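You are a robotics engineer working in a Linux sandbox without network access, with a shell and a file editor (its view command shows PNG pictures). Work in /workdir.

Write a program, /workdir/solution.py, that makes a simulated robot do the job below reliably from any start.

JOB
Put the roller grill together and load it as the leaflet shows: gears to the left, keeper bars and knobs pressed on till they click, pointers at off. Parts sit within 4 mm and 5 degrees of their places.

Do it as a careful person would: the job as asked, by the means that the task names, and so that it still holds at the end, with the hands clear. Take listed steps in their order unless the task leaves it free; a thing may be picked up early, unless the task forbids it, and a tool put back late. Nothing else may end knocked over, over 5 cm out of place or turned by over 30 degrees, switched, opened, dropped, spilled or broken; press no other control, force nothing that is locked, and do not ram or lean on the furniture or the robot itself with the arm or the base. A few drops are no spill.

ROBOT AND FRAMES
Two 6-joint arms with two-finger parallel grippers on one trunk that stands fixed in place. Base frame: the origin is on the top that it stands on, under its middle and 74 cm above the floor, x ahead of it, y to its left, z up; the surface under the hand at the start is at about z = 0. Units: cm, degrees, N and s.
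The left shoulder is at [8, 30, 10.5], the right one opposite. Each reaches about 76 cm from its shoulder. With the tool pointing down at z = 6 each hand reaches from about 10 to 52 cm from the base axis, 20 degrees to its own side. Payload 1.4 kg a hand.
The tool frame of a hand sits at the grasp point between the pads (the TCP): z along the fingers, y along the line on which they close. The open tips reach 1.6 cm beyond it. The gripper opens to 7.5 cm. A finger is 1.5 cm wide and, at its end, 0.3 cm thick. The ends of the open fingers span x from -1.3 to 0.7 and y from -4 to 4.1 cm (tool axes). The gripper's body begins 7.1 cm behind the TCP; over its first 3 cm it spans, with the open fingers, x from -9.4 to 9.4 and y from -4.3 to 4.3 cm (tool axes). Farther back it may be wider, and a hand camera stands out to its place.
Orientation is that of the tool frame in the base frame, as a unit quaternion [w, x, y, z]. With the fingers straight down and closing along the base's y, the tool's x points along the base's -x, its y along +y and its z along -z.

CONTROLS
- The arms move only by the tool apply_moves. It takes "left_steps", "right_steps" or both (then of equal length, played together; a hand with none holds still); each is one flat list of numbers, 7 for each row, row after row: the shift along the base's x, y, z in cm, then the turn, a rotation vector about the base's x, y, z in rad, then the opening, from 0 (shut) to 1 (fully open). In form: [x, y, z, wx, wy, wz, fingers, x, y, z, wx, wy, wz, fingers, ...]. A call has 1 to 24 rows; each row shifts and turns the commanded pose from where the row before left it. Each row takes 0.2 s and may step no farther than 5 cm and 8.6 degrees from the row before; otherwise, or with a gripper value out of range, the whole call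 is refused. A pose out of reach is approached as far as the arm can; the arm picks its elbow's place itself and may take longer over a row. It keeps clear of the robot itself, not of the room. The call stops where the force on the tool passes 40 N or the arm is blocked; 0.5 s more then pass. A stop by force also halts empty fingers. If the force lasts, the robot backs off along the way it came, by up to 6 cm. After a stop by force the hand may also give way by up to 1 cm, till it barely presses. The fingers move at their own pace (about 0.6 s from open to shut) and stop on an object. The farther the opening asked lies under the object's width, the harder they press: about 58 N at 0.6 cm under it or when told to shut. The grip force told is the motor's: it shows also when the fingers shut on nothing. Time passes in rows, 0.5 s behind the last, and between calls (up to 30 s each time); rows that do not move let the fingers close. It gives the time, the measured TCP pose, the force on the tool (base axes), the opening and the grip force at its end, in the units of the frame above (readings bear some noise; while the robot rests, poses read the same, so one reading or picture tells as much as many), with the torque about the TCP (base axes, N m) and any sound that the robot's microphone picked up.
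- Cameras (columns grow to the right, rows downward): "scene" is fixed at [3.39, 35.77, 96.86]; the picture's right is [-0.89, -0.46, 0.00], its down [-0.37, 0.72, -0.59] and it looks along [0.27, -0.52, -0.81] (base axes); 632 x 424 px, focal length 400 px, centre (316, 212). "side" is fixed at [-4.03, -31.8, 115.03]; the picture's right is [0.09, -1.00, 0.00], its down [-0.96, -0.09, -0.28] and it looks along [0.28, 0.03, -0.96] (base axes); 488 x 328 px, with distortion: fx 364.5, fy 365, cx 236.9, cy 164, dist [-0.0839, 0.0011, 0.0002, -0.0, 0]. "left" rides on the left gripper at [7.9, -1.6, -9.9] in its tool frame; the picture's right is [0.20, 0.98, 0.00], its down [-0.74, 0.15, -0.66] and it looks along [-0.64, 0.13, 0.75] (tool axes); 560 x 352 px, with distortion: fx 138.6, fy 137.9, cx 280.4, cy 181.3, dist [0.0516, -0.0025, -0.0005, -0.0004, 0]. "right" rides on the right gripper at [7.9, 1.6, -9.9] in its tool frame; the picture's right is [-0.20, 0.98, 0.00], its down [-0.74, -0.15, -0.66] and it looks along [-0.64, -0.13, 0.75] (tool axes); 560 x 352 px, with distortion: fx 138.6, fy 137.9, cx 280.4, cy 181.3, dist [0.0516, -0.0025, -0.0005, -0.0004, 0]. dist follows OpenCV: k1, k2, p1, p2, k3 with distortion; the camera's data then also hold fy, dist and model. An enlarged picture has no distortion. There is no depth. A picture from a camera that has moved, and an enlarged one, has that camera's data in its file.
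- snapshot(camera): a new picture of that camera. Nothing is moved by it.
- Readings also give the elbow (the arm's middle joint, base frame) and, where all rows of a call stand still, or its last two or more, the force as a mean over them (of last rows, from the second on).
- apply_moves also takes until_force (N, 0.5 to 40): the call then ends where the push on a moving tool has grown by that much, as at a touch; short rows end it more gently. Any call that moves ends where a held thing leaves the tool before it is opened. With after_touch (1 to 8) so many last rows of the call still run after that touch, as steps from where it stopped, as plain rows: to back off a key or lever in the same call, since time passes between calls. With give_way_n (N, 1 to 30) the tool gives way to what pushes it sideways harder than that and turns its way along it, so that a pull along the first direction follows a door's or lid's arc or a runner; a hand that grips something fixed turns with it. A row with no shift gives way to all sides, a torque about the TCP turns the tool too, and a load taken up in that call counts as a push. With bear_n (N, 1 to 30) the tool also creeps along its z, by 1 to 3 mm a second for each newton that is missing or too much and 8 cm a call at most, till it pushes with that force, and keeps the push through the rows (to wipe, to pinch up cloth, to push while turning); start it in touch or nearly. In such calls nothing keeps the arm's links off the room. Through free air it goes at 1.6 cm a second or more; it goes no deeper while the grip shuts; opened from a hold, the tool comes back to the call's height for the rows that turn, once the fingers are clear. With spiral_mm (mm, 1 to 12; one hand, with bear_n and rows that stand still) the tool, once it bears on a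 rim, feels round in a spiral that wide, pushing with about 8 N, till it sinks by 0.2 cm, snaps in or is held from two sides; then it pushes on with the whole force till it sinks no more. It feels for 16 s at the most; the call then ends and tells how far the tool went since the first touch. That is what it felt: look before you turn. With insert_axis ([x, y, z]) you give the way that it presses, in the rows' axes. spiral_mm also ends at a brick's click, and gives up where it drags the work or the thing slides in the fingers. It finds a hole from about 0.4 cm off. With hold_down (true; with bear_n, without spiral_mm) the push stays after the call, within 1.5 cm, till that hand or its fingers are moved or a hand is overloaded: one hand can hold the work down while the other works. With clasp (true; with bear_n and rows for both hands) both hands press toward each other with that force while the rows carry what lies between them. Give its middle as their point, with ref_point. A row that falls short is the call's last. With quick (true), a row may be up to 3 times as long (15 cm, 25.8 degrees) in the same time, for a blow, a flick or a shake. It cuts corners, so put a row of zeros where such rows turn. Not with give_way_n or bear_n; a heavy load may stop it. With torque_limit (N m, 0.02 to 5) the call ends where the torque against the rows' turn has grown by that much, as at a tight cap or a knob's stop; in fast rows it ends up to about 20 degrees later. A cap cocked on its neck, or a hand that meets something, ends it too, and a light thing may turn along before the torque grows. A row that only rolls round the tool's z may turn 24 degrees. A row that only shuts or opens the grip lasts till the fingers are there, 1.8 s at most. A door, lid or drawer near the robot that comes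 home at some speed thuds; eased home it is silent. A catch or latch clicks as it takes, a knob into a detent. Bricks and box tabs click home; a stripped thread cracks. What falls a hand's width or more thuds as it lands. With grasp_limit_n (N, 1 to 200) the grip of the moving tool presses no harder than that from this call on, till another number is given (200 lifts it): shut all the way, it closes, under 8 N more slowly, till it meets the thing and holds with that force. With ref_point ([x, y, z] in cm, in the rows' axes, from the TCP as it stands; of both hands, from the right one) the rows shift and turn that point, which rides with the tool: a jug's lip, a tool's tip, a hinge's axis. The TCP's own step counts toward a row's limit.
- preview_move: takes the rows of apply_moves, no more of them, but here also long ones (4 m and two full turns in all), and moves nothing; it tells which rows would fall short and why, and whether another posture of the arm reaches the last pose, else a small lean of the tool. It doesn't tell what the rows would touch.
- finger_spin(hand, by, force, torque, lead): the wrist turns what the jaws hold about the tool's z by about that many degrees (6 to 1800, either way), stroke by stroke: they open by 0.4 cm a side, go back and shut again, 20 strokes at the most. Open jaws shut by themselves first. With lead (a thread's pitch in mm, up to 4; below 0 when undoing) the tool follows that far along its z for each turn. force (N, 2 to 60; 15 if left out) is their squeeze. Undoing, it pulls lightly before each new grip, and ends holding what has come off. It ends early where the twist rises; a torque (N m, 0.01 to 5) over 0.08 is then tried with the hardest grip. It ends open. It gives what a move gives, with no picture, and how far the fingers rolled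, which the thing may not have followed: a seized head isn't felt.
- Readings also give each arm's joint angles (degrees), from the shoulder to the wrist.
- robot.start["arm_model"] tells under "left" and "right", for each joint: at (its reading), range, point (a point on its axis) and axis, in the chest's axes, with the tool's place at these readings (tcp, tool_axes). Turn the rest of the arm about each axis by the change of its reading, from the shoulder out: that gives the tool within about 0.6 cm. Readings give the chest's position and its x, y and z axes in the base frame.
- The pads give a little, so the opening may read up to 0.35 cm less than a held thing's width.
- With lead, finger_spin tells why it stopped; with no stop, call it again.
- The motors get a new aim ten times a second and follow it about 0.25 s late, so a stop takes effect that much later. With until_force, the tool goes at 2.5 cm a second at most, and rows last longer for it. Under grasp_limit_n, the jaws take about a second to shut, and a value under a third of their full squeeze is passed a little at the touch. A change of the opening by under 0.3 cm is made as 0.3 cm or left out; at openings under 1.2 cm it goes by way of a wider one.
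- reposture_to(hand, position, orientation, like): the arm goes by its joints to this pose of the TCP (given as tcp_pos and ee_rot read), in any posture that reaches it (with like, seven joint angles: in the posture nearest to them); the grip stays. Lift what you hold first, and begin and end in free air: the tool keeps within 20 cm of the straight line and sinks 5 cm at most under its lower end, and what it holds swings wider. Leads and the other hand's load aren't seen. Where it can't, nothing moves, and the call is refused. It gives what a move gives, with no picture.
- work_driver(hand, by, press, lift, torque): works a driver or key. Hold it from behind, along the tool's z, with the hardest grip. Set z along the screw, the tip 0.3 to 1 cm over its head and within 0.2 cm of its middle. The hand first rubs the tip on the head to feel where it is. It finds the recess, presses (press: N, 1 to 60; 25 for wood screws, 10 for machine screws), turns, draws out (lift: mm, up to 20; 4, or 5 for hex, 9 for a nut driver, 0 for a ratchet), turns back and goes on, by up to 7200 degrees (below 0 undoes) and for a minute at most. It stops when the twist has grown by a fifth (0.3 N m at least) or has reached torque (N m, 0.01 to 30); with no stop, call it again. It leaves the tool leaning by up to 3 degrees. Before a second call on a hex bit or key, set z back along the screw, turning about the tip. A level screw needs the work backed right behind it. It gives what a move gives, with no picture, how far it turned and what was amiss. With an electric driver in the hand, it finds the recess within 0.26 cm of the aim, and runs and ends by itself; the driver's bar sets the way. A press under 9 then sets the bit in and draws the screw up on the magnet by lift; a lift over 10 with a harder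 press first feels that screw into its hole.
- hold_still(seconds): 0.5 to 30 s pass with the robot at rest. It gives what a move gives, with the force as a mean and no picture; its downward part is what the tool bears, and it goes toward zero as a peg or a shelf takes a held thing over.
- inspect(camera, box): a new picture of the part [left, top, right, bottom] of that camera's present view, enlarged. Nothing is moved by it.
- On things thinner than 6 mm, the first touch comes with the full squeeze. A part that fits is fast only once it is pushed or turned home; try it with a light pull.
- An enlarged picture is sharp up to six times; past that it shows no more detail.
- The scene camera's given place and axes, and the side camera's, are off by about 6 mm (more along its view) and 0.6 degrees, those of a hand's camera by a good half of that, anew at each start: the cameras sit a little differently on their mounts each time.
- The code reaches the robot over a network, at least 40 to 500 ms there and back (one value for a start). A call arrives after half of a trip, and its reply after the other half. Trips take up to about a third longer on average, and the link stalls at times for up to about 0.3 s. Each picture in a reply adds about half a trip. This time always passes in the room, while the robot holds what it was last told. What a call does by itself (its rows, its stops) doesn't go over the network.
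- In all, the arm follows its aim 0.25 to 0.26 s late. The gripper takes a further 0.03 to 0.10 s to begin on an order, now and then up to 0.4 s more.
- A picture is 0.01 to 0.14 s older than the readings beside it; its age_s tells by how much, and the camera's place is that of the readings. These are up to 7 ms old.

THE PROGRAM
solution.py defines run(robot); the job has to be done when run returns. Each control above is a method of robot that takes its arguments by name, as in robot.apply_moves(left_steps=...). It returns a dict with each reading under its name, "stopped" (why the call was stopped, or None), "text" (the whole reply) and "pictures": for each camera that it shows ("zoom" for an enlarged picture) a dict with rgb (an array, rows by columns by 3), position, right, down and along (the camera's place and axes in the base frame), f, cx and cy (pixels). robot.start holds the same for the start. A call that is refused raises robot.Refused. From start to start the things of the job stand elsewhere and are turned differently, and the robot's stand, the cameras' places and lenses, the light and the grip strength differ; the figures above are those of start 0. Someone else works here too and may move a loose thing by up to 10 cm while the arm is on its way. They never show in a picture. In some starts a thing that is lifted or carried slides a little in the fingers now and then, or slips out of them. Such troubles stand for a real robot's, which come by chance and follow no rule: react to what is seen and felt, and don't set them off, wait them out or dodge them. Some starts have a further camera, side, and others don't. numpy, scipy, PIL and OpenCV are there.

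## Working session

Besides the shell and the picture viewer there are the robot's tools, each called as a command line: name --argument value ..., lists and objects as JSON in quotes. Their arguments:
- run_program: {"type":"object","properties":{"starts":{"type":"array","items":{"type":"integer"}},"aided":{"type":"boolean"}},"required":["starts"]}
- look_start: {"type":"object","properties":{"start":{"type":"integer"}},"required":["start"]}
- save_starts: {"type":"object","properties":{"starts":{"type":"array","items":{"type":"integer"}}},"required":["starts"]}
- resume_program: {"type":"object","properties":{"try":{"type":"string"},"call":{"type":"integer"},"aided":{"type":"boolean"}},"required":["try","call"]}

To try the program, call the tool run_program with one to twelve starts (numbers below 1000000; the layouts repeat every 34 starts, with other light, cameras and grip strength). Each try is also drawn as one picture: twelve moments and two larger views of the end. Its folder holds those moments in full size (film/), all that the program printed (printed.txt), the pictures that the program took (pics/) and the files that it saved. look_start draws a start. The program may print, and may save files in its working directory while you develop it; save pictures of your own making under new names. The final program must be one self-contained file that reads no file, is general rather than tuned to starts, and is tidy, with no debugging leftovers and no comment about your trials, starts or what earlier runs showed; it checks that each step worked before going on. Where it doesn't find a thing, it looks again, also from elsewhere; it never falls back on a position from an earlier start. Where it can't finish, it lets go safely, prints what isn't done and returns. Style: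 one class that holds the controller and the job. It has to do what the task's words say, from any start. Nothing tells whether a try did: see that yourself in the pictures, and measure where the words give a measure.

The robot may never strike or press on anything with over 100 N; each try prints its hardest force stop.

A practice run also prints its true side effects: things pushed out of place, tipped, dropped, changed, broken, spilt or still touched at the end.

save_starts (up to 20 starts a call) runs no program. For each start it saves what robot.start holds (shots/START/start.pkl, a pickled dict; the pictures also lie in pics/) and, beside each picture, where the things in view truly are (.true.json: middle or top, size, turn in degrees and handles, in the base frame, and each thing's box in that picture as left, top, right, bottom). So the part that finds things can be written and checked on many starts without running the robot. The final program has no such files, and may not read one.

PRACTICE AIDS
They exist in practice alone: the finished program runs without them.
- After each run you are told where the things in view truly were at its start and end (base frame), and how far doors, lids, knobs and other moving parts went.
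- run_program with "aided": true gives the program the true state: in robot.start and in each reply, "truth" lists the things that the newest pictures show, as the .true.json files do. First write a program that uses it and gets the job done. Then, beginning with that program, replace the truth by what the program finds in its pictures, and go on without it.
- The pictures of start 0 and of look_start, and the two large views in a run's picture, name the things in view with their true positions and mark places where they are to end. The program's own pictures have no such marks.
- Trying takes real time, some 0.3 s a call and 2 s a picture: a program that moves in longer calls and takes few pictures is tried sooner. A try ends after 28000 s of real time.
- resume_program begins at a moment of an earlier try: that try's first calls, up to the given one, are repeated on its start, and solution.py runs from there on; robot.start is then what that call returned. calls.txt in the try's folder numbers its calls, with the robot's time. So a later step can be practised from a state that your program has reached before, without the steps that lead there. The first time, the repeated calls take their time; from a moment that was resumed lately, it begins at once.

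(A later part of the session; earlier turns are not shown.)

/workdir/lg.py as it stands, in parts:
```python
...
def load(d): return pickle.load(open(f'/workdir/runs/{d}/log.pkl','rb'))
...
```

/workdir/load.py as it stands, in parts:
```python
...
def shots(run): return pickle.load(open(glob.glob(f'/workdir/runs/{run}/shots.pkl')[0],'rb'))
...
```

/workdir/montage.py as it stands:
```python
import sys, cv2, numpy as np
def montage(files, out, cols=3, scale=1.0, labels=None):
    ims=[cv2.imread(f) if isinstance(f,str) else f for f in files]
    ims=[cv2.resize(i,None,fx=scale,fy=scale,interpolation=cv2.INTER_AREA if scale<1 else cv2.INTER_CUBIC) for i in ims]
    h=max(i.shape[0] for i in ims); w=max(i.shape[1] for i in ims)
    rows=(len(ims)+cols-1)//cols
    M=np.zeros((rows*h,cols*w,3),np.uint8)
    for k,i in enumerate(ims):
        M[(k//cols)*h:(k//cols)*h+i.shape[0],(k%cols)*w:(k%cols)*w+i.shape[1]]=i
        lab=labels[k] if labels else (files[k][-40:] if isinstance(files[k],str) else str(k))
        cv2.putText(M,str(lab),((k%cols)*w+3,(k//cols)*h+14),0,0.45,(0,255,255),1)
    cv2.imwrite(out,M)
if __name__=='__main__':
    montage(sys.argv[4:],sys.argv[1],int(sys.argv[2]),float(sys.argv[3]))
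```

```bash
cd /workdir; cat src/f_see.py src/g_plan.py; for f in dev.py x2.py mk.sh load.py sv.py ed.py mock.py truth.py; do echo "#### $f"; cat $f; done
```

```text
    # ------------------------------------------------------------ looking

    def look_from_above(self, arm, target, reach, earlier=()):
        """Takes the hand camera to a steep view of a point, unlike the earlier joint angles; false if it can't."""
        count = 1500
        slants = self.random.normal(0, 0.4, (count, 3)) * (1, 1, 0)
        ranges = reach * self.random.uniform(0.85, 1.2, count)
        sights = pose(target, slants) @ spins(Z, self.random.uniform(-np.pi, np.pi, count)) @ pose(ranges[:, None] * Z, np.pi * X)
        tools = sights @ pose(vectors=self.random.normal((0, 0.17, 0), (0.12, 0.03, 0), (count, 3))) @ pose(-arm.mount[:3, 3])
        angles, spare = angles_for(arm, tools)
        costs = 4 * length(slants) ** 2 + 3 * np.abs(np.log(ranges / reach)) + 0.3 * length(angles - arm.angles)
        costs += sum(3 * np.exp(-length((angles - past) * (2, 2, 2, 1.5, 1.5, 1)) ** 2) for past in earlier)
        chosen = [index for index in np.argsort(costs) if spare[index] > 4 * DEGREE][:60]
        if chosen:
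            gaps = self.clearance(arm, angles[chosen], arm.opening)[1].min(1)
            chosen = np.array(chosen)[gaps > 4]
        return any(self.travel(arm, angles[index]) for index in chosen[:3])

    def picture(self, arm, points):
        """A view from the hand camera that is enlarged to show these points."""
        eye, lens = arm.hand @ arm.mount, self.robot.start["pictures"][arm.name]
        local = carry(inverse(eye), points)
        flat = np.clip(local[:, :2] / np.maximum(local[:, 2:], 0.1), -2, 2)
        pixels = (lens["cx"], lens["cy"]) + lens["f"] * flat * (1 + lens["dist"][0] * length(flat)[:, None] ** 2)
        size = np.array(lens["rgb"].shape[1::-1])
        low, high = np.clip([pixels.min(0) - 6, pixels.max(0) + 6], 0, size)
        half = np.maximum((high - low) / 2, size / 10)
        middle = np.clip((low + high) / 2, half, size - half)
        reply = self.robot.inspect(camera=arm.name, box=np.r_[middle - half, middle + half].round().astype(int).tolist())
        view = make_view(reply["pictures"]["zoom"], eye)
        view.arm, view.screens = arm, [(make_shape(gripper_solids(arm.width), 20), arm.hand, 0.25)]
        return view

    def best_fit(self, view, shape, guess, doubt, screens=(), tries=1, enough=0.72):
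        """The best of several fits, which begin at the guess and at likely poses around it."""
        best = fit(view, shape, guess, doubt, screens)
        for _ in range(tries - 1):
            if best.score < enough:
                start = guess @ untwist(self.random.multivariate_normal(np.zeros(6), doubt))
                best = max(best, fit(view, shape, guess, doubt, screens, start), key=lambda item: item.score)
        return best

    # ------------------------------------------------------------ calibrating the arms on the grill

    def calibrate(self):
        """Learns each arm's joint offsets and its camera's true mount, from views of its fingers and of the grill.

        The state holds twelve numbers for each arm, then the grill's x, y and heading.
        """
        errors = np.r_[np.array([1, 0.7, 0.7, 3, 2, 2]) * DEGREE, [0.3] * 3, [0.4 * DEGREE] * 3]
        self.state, self.state_doubt = np.zeros(27), np.diag(np.r_[errors, errors, 0, 0, 0]) ** 2
        for number, arm in enumerate(self.arms):
            self.park(self.arms[1 - number])
            earlier, good = [], 0
            while good < 6 and len(earlier) < 14:
                self.look_from_above(arm, self.grill.pose[:3, 3] + 6 * Z, 34, earlier)
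                earlier.append(arm.angles)
                good += self.learn_from_grill(arm, number)
                if len(earlier) <= 2:
                    self.learn_from_fingers(arm, number)
            if good < 3:
                raise Stuck(f"the {arm.name} camera can't make out the grill")

    def learn_from_fingers(self, arm, number):
        view = self.picture(arm, carry(arm.hand, FINGERS.corners))
        view.screens = [(make_shape([(box((-9, 0.8), (-8, 8), (-9, -4.6)), DARK)], 20), arm.hand, 0)]
        self.learn(view, FINGERS, lambda states: inverse(arm.given_mount @ untwist(states[..., 12 * number + 6:][..., :6])),
                   spread(0.02, 0.001), 0.5)

    def learn_from_grill(self, arm, number):
        def predict(states):
            own, grill = states[..., 12 * number:], states[..., 24:]
            eyes = tool_at(arm, arm.readings + own[..., :6]) @ arm.given_mount @ untwist(own[..., 6:12])
            return inverse(eyes) @ pose(grill * (1, 1, 0), grill * (0, 0, 1))

        view = self.picture(arm, carry(self.grill.pose, GRILL.shape.corners * (1.3, 1.4, 1)))
        for attempt in range(2):
            if attempt or not self.state_doubt[24, 24]:
                place = self.spot_grill(view)
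                if place is None:
                    return False
                self.state[24:] = *place[:2, 3], heading(place)
                self.state_doubt[24:], self.state_doubt[:, 24:] = 0, 0
                self.state_doubt[24:, 24:] = np.diag([2, 2, 0.08]) ** 2
            if self.learn(view, GRILL.shape, predict, spread_from(inverse(predict(self.state)), ARM_DOUBT), 0.7):
                self.grill.pose = pose(self.state[24:] * (1, 1, 0), self.state[24:] * (0, 0, 1))
                return True
        return False

    def learn(self, view, shape, predict, noise, enough):
        """A Kalman update from a fit of a shape, whose pose before the camera follows from the state by predict."""
        def slopes(state):
            return twist(inverse(predict(state)) @ predict(state + 1e-5 * np.eye(27))).T / 1e-5

        prior, doubt = self.state, self.state_doubt
        expected = slopes(prior) @ doubt @ slopes(prior).T + noise
        found = self.best_fit(view, shape, view.eye @ predict(prior), 3 * expected, tries=25, enough=enough + 0.03)
        seen, state = inverse(view.eye) @ found.pose, prior
        surprise = twist(inverse(predict(prior)) @ seen)
        if found.score < enough or surprise @ np.linalg.solve(expected + found.doubt, surprise) > 60:
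            return False
        for _ in range(3):
            slope = slopes(state)
            gain = doubt @ slope.T @ np.linalg.inv(slope @ doubt @ slope.T + found.doubt + noise)
            state = prior + gain @ (twist(inverse(predict(state)) @ seen) + slope @ (state - prior))
        self.state, self.state_doubt = state, doubt - gain @ slope @ doubt
        for arm, own in zip(self.arms, state[:24].reshape(2, 12)):
            arm.offsets, arm.mount = own[:6], arm.given_mount @ untwist(own[6:])
        self.note(self.reply)
        return True

    def find_leaflet(self, arm):
        """Finds the leaflet that stands behind the grill, so that the arms can keep off it."""
        guess = pose((52, self.grill.pose[1, 3] + 4, 0), -np.pi / 2 * Z)
        earlier = []
        for _ in range(4):
            self.look_from_above(arm, carry(guess, (0, 0, 8)), 45, earlier)
            earlier.append(arm.angles)
            view = self.picture(arm, carry(guess, LEAFLET.shape.corners * (1.6, 1.3, 1.2)))
            found = self.best_fit(view, LEAFLET.shape, guess, spread(4, 0.006, 0.2, 0.05), [(GRILL.shape, self.grill.pose, 0.3)], 30, 0.85)
            if found.score > 0.75 and found.share > 0.5:
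                self.things.append(Record(kind=LEAFLET, pose=found.pose))
                return found.pose[1, 3]
        raise Stuck("the leaflet can't be made out, so the arms can't keep off it")

    # ------------------------------------------------------------ choosing arm and grasp

    def reach_costs(self, arm, tools, rise):
        """What it costs to bring the hand straight down to these poses from so high above, and the angles on the way."""
        angles, spare = angles_for(arm, pose(np.multiply.outer((0, rise / 2, rise), Z)) @ tools[..., None, :, :])
        spare = spare.min(-1)
        slant = np.arccos(np.clip(-tools[..., 2, 2], -1, 1))
        return np.where(spare > 2 * DEGREE, 3 * np.exp(-np.maximum(spare, 0) / (5 * DEGREE)) + (slant / 0.8) ** 2, np.inf), angles

    def stations(self, arm, thing, place, grasps, rise, seating):
        """For each grasp, the cost and the tool pose of the best way to hold the thing at this place."""
        kind = thing.kind
        tools = place @ alike(kind)[:, None] @ grasps
        costs, angles = self.reach_costs(arm, tools, rise)
        costs += (tools[..., 2, 1] / 0.35) ** 2
        possible = np.isfinite(costs)
        if possible.any():
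            floor = place[2, 3] - kind.height if not seating else 0
            points, gaps = self.clearance(arm, angles[possible], kind.width + (kind.play if seating else 1.0), ignored=[thing])
            fingers = np.minimum(gaps, points[..., 2] - floor)[..., :FINGER_BEADS].min((1, 2))
            body = gaps[..., FINGER_BEADS:].min((1, 2))
            costs[possible] += np.where((fingers > -0.08) & (body > 0), 0, np.inf)
            costs[possible] += 3 * np.maximum(1 - fingers / 0.35, 0) ** 2 + 4 * np.maximum(1 - body / 1.8, 0) ** 2
        best = costs.argmin(0), np.arange(len(grasps))
        return costs[best], tools[best]

    def seat_pose(self, kind, seat):
        """Where a thing is let go over its seat in the grill."""
        return self.grill.pose @ pose(kind.drop * Z) @ seat

    def plan(self, things, seat):
        """The cheapest way to get one of these things to the seat, if need be by laying it down on the way."""
        kind = things[0].kind
        grasps, plans = kind.grasps, []
        for thing in things:
            takes = [self.stations(arm, thing, thing.pose, grasps.poses, LIFT, False) for arm in self.arms]
            gives = [self.stations(arm, thing, self.seat_pose(kind, seat), grasps.poses, kind.entry + 0.7, True)[0] for arm in self.arms]
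            starts = np.array([costs for costs, _ in takes]) + grasps.costs
            totals = starts + gives
            number, index = np.unravel_index(totals.argmin(), totals.shape)
            plans.append(Record(thing=thing, starts=starts, ends=np.array(gives) + grasps.costs, takes=takes,
                                cost=totals.min(), number=number, index=index, spot=None))
        best = min(plans, key=lambda item: item.cost)
        easiest = min(plans, key=lambda item: item.starts.min())
        if best.cost > easiest.starts.min() + easiest.ends.min() + RELAY_COST:
            best = min([best, *self.relays(easiest)], key=lambda item: item.cost)
        if np.isfinite(best.cost):
            best.arm, best.grasp = self.arms[best.number], inverse(best.thing.pose) @ best.takes[best.number][1][best.index]
            return best
        return None

    def relays(self, plan):
        """Plans that lay the thing on a free spot of the table, from where another grasp can take it on."""
        thing, kind = plan.thing, plan.thing.kind
        spots = pose(box(range(8, 52, 3), range(-54, 55, 4), [kind.height]))[:, None] @ spins(Z, np.radians(range(0, 360, 30)))
        spots = spots.reshape(-1, 4, 4)
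        room_left = self.free_room(carry(spots, kind.balls[:, :3]), thing).min(1)
        spots, room_left = spots[room_left > 3.5], room_left[room_left > 3.5]
        costs = 8 / room_left
        for others in (plan.starts, plan.ends):
            options = [self.reach_costs(arm, spots[:, None] @ kind.grasps.poses[index], LIFT)[0].ravel() + own[index]
                       for arm, own in zip(self.arms, others) for index in np.argsort(own)[:16] if np.isfinite(own[index])]
            costs = costs + np.min(options + [np.full(len(spots), np.inf)], axis=0)
        for index in [index for index in np.argsort(costs) if np.isfinite(costs[index])][:40:2]:
            there = np.array([self.stations(arm, thing, spots[index], kind.grasps.poses, LIFT, False)[0] for arm in self.arms])
            totals = plan.starts + there
            number, grasp = np.unravel_index(totals.argmin(), totals.shape)
            cost = totals.min() + (there + plan.ends).min() + 8 / room_left[index] + RELAY_COST - 2
            yield Record(thing=thing, takes=plan.takes, cost=cost, number=number, index=grasp, spot=spots[index])

    def free_room(self, points, moved):
        """How far points over the table lie from its edges and from all that stands on it but the moved thing."""
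        gaps = np.minimum(distance(points, ROOM + self.clutter), -distance(points, [self.table]))
        for thing in self.things:
            if thing is not moved:
                gaps = np.minimum(gaps, distance(carry(inverse(thing.pose), points), [around(thing.kind.blocks)]))
        return gaps

#### dev.py

# ================= development only
import pickle, time, traceback
np.set_printoptions(precision=2,suppress=True,linewidth=190)
LOG=open('log.txt','w'); T0=time.process_time(); SHOTS=[]; COUNT=[0]
NAMES={'roller grill':GRILL,'drip pan':PAN,'steel roller':ROLLER,'keeper bar':KEEPER,'dial knob':KNOB,'bratwurst':BRATWURST}
def say(*a): print(f'[{COUNT[0]} {time.process_time()-T0:.0f}s]',*a,file=LOG,flush=True)
def brief(T): t=twist(T); return np.r_[t[:3],np.degrees(t[3:])]
def true_pose(t):
    c=np.array(t['centre'],float)
    if t['name']=='roller grill': c[2]=0
    return pose(c,Z*np.radians(t['yaw']))
class Tap:
    def __init__(s,r): s.r=r; s.start=r.start; s.Refused=r.Refused; s.truth=r.start.get('truth')
    def __getattr__(s,n):
        f=getattr(s.r,n)
        def g(**k):
            COUNT[0]+=1; r=f(**k)
            if r.get('truth'): s.truth=r['truth']
            if r.get('stopped'): say('STOP',r['stopped'])
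            for l in r['text'].split('\n'):
                if any(w in l for w in('sound','click','thud','short','heard')): say('TEXT',l[:200])
            return r
        return g
def overlay(view,shape,place,screens=(),im=None,col=(0,255,0)):
    if im is None: im=np.ascontiguousarray((view.colours-25).astype(np.uint8)[:,:,::-1])
    l=outline(view,shape,place,[*view.screens,*screens],600)
    for u in project(view,carry(inverse(view.eye)@place,l.points)).round().astype(int): im[u[1],u[0]]=col
    return im
class Dev(GrillBuilder):
    def picture(self,arm,points):
        v=super().picture(arm,points); v.id=len(SHOTS); v.call=COUNT[0]
        SHOTS.append(dict(png=cv2.imencode('.png',(v.colours-25).astype(np.uint8))[1],eye=v.eye,f=v.f,centre=v.centre,hand=arm.hand,width=arm.width,arm=arm.name,angles=arm.angles,truth=self.robot.truth,fits=[],tag=getattr(self,'tag',''),call=COUNT[0]))
        return v
    def best_fit(self,view,shape,guess,doubt,screens=(),*a,**k):
        r=super().best_fit(view,shape,guess,doubt,screens,*a,**k)
        name=next((q.name for q in (*NAMES.values(),LEAFLET) if q.shape is shape),'fingers')
        SHOTS[view.id]['fits'].append(dict(name=name,guess=guess,doubt=doubt,pose=r.pose,score=r.score,share=r.share,screens=[(next((q.name for q in (*NAMES.values(),LEAFLET) if q.shape is s),None),p,g) for s,p,g in screens]))
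        err=''
        if self.robot.truth:
            c=[inverse(true_pose(t))@r.pose for t in self.robot.truth if t['name'] in NAMES and NAMES[t['name']].shape is shape]
            if c: err='err '+str(brief(min(c,key=lambda T:length(T[:3,3]))))
        say(f'v{view.id} {name} {r.score:.2f} sh{r.share:.2f} d',brief(inverse(guess)@r.pose),err)
        return r
    def travel(self,arm,goal,*a,**k):
        ok=super().travel(arm,goal,*a,**k)
        if not ok: say('travel failed',arm.name,np.degrees(goal),np.degrees(arm.angles))
        return ok
def finish(c):
    pickle.dump(SHOTS,open('shots.pkl','wb')); say('end',c.reply['time'])
#### x2.py
class Exp(Dev):
    def spot_grill(self,view):
        return [true_pose(t) for t in self.robot.truth if t['name']=='roller grill'][0]@pose((1,-1,0),Z*0.04)
def run(robot):
    c=Exp(Tap(robot))
    try:
        c.grill=Record(kind=GRILL,pose=c.spot_grill(None)); c.things.append(c.grill)
        c.park(c.arms[0]); c.calibrate(); say(np.degrees(c.state[:6]),c.state[6:12],np.degrees(c.state[12:18]),c.state[18:]); say(np.degrees(np.sqrt(np.diag(c.state_doubt))[:6]))
        mid=c.find_leaflet(c.arms[1]); c.unseen=[block((-9,75),(-200,200),(0,5))]
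        c.tag='survey'
        spots=[np.array([x,mid+y,1.5]) for y in (-48,-24,0,24,48) for x in (16,36,56) if y or x<20]
        for a in c.arms[::-1]:
            mine=[p for p in spots if (p[1]>0)==(a.name=='left')]
            for p in sorted(mine,key=lambda p:np.arctan2(p[1]-a.points[0,1],p[0]-6)):
                if c.look_from_above(a,p,34): c.picture(a,p+box((-20,20),(-20,20),[0]))
                else: say('no view',p)
            c.park(a)
    except Exception: say(traceback.format_exc())
    finally: finish(c)
#### mk.sh
#!/bin/bash
cat /workdir/src/[a-y]_*.py /workdir/dev.py /workdir/$1 > /workdir/solution.py; python -m py_compile /workdir/solution.py
#### load.py
import pickle,glob,time,sys
for _f in ('a_head','b_shapes','c_vision','d_arm'): exec(open(f'/workdir/src/{_f}.py').read())
from montage import montage
np.set_printoptions(precision=2,suppress=True,linewidth=190)
KINDS={k.name:k.shape for k in (GRILL,LEAFLET,PAN,ROLLER,KEEPER,KNOB,BRATWURST)}; KINDS['fingers']=FINGERS
def shots(run): return pickle.load(open(glob.glob(f'/workdir/runs/{run}/shots.pkl')[0],'rb'))
def view_of(s):
    v=Record(eye=s['eye'],f=s['f'],centre=s['centre'],colours=cv2.imdecode(s['png'],1).astype(np.float32)+25)
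    v.screens=[(make_shape(gripper_solids(s['width']),20),s['hand'],0.25)]; return v
def brief(T): t=twist(T); return np.r_[t[:3],np.degrees(t[3:])]
def overlay(view,shape,place,screens=(),im=None,col=(0,255,0),z=1):
    if im is None: im=cv2.resize(np.ascontiguousarray((view.colours-25).astype(np.uint8)[:,:,::-1]),None,fx=z,fy=z,interpolation=cv2.INTER_CUBIC)
    l=outline(view,shape,place,[*view.screens,*screens],700)
    for u in ((project(view,carry(inverse(view.eye)@place,l.points))+0.5)*z).astype(int): im[u[1],u[0]:u[0]+1+(z>1)]=col
    return im
def true_pose(t):
    c=np.array(t['centre'],float)
    if t['name']=='roller grill': c[2]=0
    return pose(c,Z*np.radians(t['yaw']))
#### sv.py
# sv.py run cols zoom ids...  -> m.png with last fit of each name drawn
exec(open('/workdir/load.py').read())
S=shots(sys.argv[1]); z=float(sys.argv[3]); ims=[]; labs=[]
for i in map(int,sys.argv[4:]):
    s=S[i]; v=view_of(s); im=cv2.resize(np.ascontiguousarray((v.colours-25).astype(np.uint8)[:,:,::-1]),None,fx=z,fy=z,interpolation=cv2.INTER_CUBIC if z>=1 else cv2.INTER_AREA); lab=f'v{i}'
    for f in {f['name']:f for f in s['fits']}.values() if s['tag']!='survey' else s['fits']:
        if f['name']=='fingers': v.screens=[]
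        overlay(v,KINDS[f['name']],f['pose'],[(KINDS[n],p,g) for n,p,g in f['screens'] if n],im,(0,255,0) if f['name']=='grill' else (255,255,0),z); lab+=f" {f['name'][:4]} {f['score']:.2f}"
    ims.append(im); labs.append(lab)
montage(ims,'/workdir/m.png',int(sys.argv[2]),1,labs)
#### ed.py
def sub(f,a,b):
    f='/workdir/'+f; s=open(f).read(); assert s.count(a)==1,(f,s.count(a),a); open(f,'w').write(s.replace(a,b))
def cut(f,a,b,new):
    """replace from marker a up to (not including) marker b"""
    f='/workdir/'+f; s=open(f).read(); i=s.index(a); j=s.index(b,i+1) if b else len(s); open(f,'w').write(s[:i]+new+s[j:])
#### mock.py
import pickle,glob,time,sys
for _f in sorted(glob.glob('/workdir/src/[a-d]_*.py')): exec(open(_f).read())
exec(''.join(open(_f).read() for _f in sorted(glob.glob('/workdir/src/[e-y]_*.py'))))
from truth import truth
np.set_printoptions(precision=1,suppress=True,linewidth=190)
NAMES={'roller grill':GRILL,'drip pan':PAN,'steel roller':ROLLER,'keeper bar':KEEPER,'dial knob':KNOB,'bratwurst':BRATWURST}
LEAF=pickle.load(open('/workdir/leaf.pkl','rb'))
def true_pose(t):
    c=np.array(t['centre'],float)
    if t['name']=='roller grill': c[2]=0
    return pose(c,Z*np.radians(t['yaw']))
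class Mock(GrillBuilder):
    def __init__(s,n):
        super().__init__(Record(start=pickle.load(open(f'/workdir/shots/{n}/start.pkl','rb'))))
        tr=truth(n); s.unseen=[]
        for k,v in tr.items():
            for t in v:
                if k in NAMES: s.things.append(Record(kind=NAMES[k],pose=true_pose(t),seat=None))
                elif k in('roller rest','sausage board'):
                    h=(7.5,12) if k=='roller rest' else (6,9); P=carry(true_pose(t),box((-h[0],h[0]),(-h[1],h[1]),[0])); s.clutter.append(block(*zip(P.min(0)[:2],P.max(0)[:2]),(0,2)))
        s.grill=[t for t in s.things if t.kind is GRILL][0]
        x,y,a=LEAF[n]; s.things.append(Record(kind=LEAFLET,pose=pose((x,y,0),Z*np.radians(a)),seat=None)); s.table=block((-6,74),(y-56,y+56),(-50,50))
        for arm in s.arms: s.jump(arm,np.array([np.sign(arm.points[0, 1]) * 35, -15, 5, 65, 0, 0]) * DEGREE)
    def jump(s,arm,q): arm.angles=q; arm.hand=tool_at(arm,q)
if __name__=='__main__':
  for n in map(int,sys.argv[1:]) if sys.argv[1:] else range(34):
    c=Mock(n); out=[]; t0=time.time()
    for kind in PARTS:
        o=kind.name[:2]+':'
        for seat in kind.seats:
            for hop in range(4):
                loose=[t for t in c.things if t.kind is kind and t.seat is None]
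                if not loose: o+=' ?'; break
                p=c.plan(loose,seat)
                if p is None: o+=' FAIL'+str([t.pose[:2,3].round() for t in loose][0]); break
                o+=f' {p.arm.name[0].upper()}{p.cost:.0f}'
                if p.spot is not None: p.thing.pose=p.spot; o+='>'; continue
                p.thing.pose=c.grill.pose@seat; p.thing.seat=seat; break
        out.append(o.replace('> ','>'))
    print(n,' | '.join(out),f'{time.time()-t0:.0f}s',flush=True)
#### truth.py
import json,pickle,glob,os
def truth(s):
    th={}
    for f in glob.glob(f'/workdir/shots/{s}/pics/*.true.json'):
        for t in json.load(open(f))['things']:
            th[(t['name'],tuple(t['centre']))]=t
    by={}
    for (n,c),t in sorted(th.items()): by.setdefault(n,[]).append(t)
    return by
```

View /workdir/start0/pics/000_scene.png

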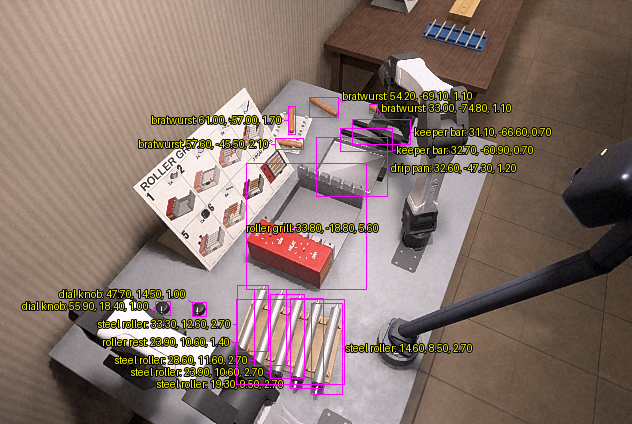

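```bash
cd /workdir; python sv.py 013_start14 4 0.7 $(seq 17 32) 2>&1 | tail -3; python - <<'E'
exec(open('/workdir/load.py').read())
S=shots('013_start14'); print(len(S),[s['tag'] for s in S]); 
for t in S[-1]['truth']: print(t)
E
```

```text
    s=S[i]; v=view_of(s); im=cv2.resize(np.ascontiguousarray((v.colours-25).astype(np.uint8)[:,:,::-1]),None,fx=z,fy=z,interpolation=cv2.INTER_CUBIC if z>=1 else cv2.INTER_AREA); lab=f'v{i}'
      ~^^^
IndexError: list index out of range
28 ['', '', '', '', '', '', '', '', '', '', '', '', '', '', '', '', '', 'survey', 'survey', 'survey', 'survey', 'survey', 'survey', 'survey', 'survey', 'survey', 'survey', 'survey']
{'name': 'roller grill', 'centre': [38.4, 22.6, 5.6], 'size': [29.6, 21.0, 11.1], 'yaw': -91.0, 'tilt': 0, 'foot_top_z': [0.0, 11.1]}
{'name': 'drip pan', 'centre': [19.6, -6.1, 1.2], 'size': [18.4, 20.8, 2.4], 'yaw': 89.0, 'tilt': 0, 'foot_top_z': [0.0, 2.4]}
{'name': 'steel roller', 'centre': [18.8, 46.1, 1.4], 'size': [21.6, 3.0, 3.0], 'yaw': -113.0, 'tilt': 2, 'foot_top_z': [-0.3, 3.0]}
{'name': 'steel roller', 'centre': [31.4, 53.5, 2.7], 'size': [21.6, 3.0, 3.0], 'yaw': -94.0, 'tilt': 0, 'foot_top_z': [1.2, 4.2]}
{'name': 'steel roller', 'centre': [36.2, 53.2, 2.7], 'size': [21.6, 3.0, 3.0], 'yaw': -94.0, 'tilt': 0, 'foot_top_z': [1.2, 4.2]}
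{'name': 'steel roller', 'centre': [41.0, 52.8, 2.7], 'size': [21.6, 3.0, 3.0], 'yaw': -94.0, 'tilt': 0, 'foot_top_z': [1.2, 4.2]}
{'name': 'steel roller', 'centre': [45.8, 52.5, 2.7], 'size': [21.6, 3.0, 3.0], 'yaw': -94.0, 'tilt': 0, 'foot_top_z': [1.2, 4.2]}
{'name': 'bratwurst', 'centre': [37.8, -2.4, 1.1], 'size': [13.4, 2.2, 2.2], 'yaw': 75.0, 'tilt': 0, 'foot_top_z': [0.0, 2.2]}
{'name': 'bratwurst', 'centre': [52.5, -8.3, 2.1], 'size': [13.4, 2.2, 2.2], 'yaw': 0.0, 'tilt': 0, 'foot_top_z': [1.0, 3.2]}
{'name': 'bratwurst', 'centre': [33.1, -25.5, 1.1], 'size': [13.4, 2.2, 2.2], 'yaw': 164.0, 'tilt': 0, 'foot_top_z': [0.0, 2.2]}
{'name': 'bratwurst', 'centre': [54.7, -24.6, 1.1], 'size': [13.4, 2.2, 2.2], 'yaw': 160.0, 'tilt': 0, 'foot_top_z': [0.0, 2.2]}
{'name': 'keeper bar', 'centre': [32.5, -19.8, 0.7], 'size': [1.6, 21.0, 1.4], 'yaw': -90.0, 'tilt': 0, 'foot_top_z': [0.0, 1.4]}
{'name': 'dial knob', 'centre': [56.9, 47.6, 1.0], 'size': [3.2, 3.2, 2.0], 'yaw': 150.0, 'tilt': 0, 'foot_top_z': [0.0, 2.0]}
{'name': 'keeper bar', 'centre': [25.4, -35.0, 0.7], 'size': [1.6, 21.0, 1.4], 'yaw': 102.0, 'tilt': 0, 'foot_top_z': [0.0, 1.4]}
{'name': 'dial knob', 'centre': [61.3, 54.8, 1.0], 'size': [3.2, 3.2, 2.0], 'yaw': -56.0, 'tilt': 0, 'foot_top_z': [0.0, 2.0]}
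{'name': 'roller rest', 'centre': [36.2, 53.2, 1.4], 'size': [15.0, 24.0, 2.7], 'yaw': -94.0, 'tilt': 0, 'foot_top_z': [0.0, 2.7]}
```

```bash
cd /workdir; python sv.py 013_start14 4 0.7 $(seq 16 27) 2>&1 | tail -3; cat runs/013_start14/log.txt | tail -40; ls runs/013_start14; head -20 runs/013_start14/calls.txt
```

```text
[5 0s] v0 grill 0.82 sh0.68 d [ 0.25  0.97  0.02 -0.79 -2.59 -1.61] err [ 1.21 -0.02  0.02 -0.74 -2.61  0.68]
[6 0s] v1 fingers 0.60 sh0.58 d [ 0.2   0.28 -0.04 -0.01  0.5  -0.17] 
[8 1s] v2 grill 0.79 sh0.89 d [-0.06  0.07  0.08  0.05  0.11 -0.03] err [-0.7   0.21  0.08  0.05  0.11  0.17]
[9 1s] v3 fingers 0.58 sh0.50 d [ 0.02  0.01 -0.05 -0.11  0.08 -0.03] 
[13 1s] v4 grill 0.81 sh0.73 d [-0.07 -0.19 -0.12  0.22  0.28  0.15] err [-0.61  0.03 -0.12  0.22  0.28  0.15]
[15 1s] v5 grill 0.81 sh0.73 d [ 0.36 -0.15 -0.02 -0.19 -0.25 -0.45] err [-0.21  0.01 -0.02 -0.19 -0.25 -0.04]
[17 1s] v6 grill 0.82 sh0.92 d [-0.14 -0.17 -0.13 -0.49  0.04  0.16] err [-0.67  0.01 -0.13 -0.49  0.04  0.62]
[20 1s] v7 grill 0.77 sh0.81 d [ 0.05 -0.14 -0.03 -0.15 -0.1  -0.19] err [-0.45  0.01 -0.03 -0.15 -0.1   0.11]
[24 1s] v8 grill 0.78 sh0.91 d [ 0.66 -0.3   0.31 -3.03  0.48 -2.52] err [ 0.15 -0.15  0.31 -3.04  0.47 -2.23]
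[25 1s] v9 fingers 0.58 sh0.58 d [ 0.22  0.03 -0.32 -0.    0.28 -0.23] 
[27 1s] v10 grill 0.75 sh0.90 d [-0.02  0.09  0.5   0.14  0.44 -0.51] err [-0.28  0.19  0.5   0.14  0.44 -0.66]
[28 1s] v11 fingers 0.61 sh0.51 d [ 0.02  0.01 -0.05  0.05 -0.02  0.1 ] 
[32 1s] v12 grill 0.78 sh0.91 d [ 0.25  0.17  0.7  -0.01  0.83 -0.2 ] err [-0.12  0.29  0.7  -0.01  0.83 -0.09]
[34 2s] v13 grill 0.75 sh0.79 d [ 0.13  0.09  0.01 -0.28  0.24  0.2 ] err [-0.47  0.27  0.01 -0.28  0.24  0.9 ]
[36 2s] v14 grill 0.77 sh0.95 d [-0.12 -0.31  0.2  -0.62  0.33  0.11] err [-0.77 -0.11  0.2  -0.62  0.32  0.97]
[40 2s] v15 grill 0.76 sh0.85 d [-0.12  0.34  0.19 -0.09  0.48 -0.11] err [-0.79  0.55  0.19 -0.09  0.48  0.85]
[40 2s] [ 0.06  0.07 -0.13  0.29  2.28  0.65] [-0.31 -0.02  0.23 -0.   -0.01  0.  ] [ 0.72  1.6  -1.63 -0.52  0.16 -3.83] [-0.08 -0.17  0.42 -0.    0.    0.   38.63 23.26 -1.57]
[40 2s] [0.19 0.14 0.16 0.13 0.09 0.21]
[42 2s] v16 leaflet 0.86 sh0.80 d [ 5.39  1.42  0.23  0.04 -0.17  3.46] 
[46 2s] no view [ 16.   -26.13   1.5 ]
[53 2s] no view [16.   21.87  1.5 ]
[69 2s] end 148.2
calls.txt
film
film.png
log.txt
pics
printed.txt
shots.pkl
solution.py
1 3.4 s apply_moves
2 6.5 s apply_moves
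3 10.6 s apply_moves
4 14.8 s apply_moves
5 14.9 s inspect
6 15.3 s inspect
7 18.4 s apply_moves
8 18.6 s inspect
9 18.9 s inspect
10 23.8 s apply_moves
11 28.5 s apply_moves
12 33.2 s apply_moves
13 33.4 s inspect
14 35.9 s apply_moves
15 36.0 s inspect
16 39.1 s apply_moves
17 39.3 s inspect
18 43.2 s apply_moves
19 46.9 s apply_moves
20 47.0 s inspect
```

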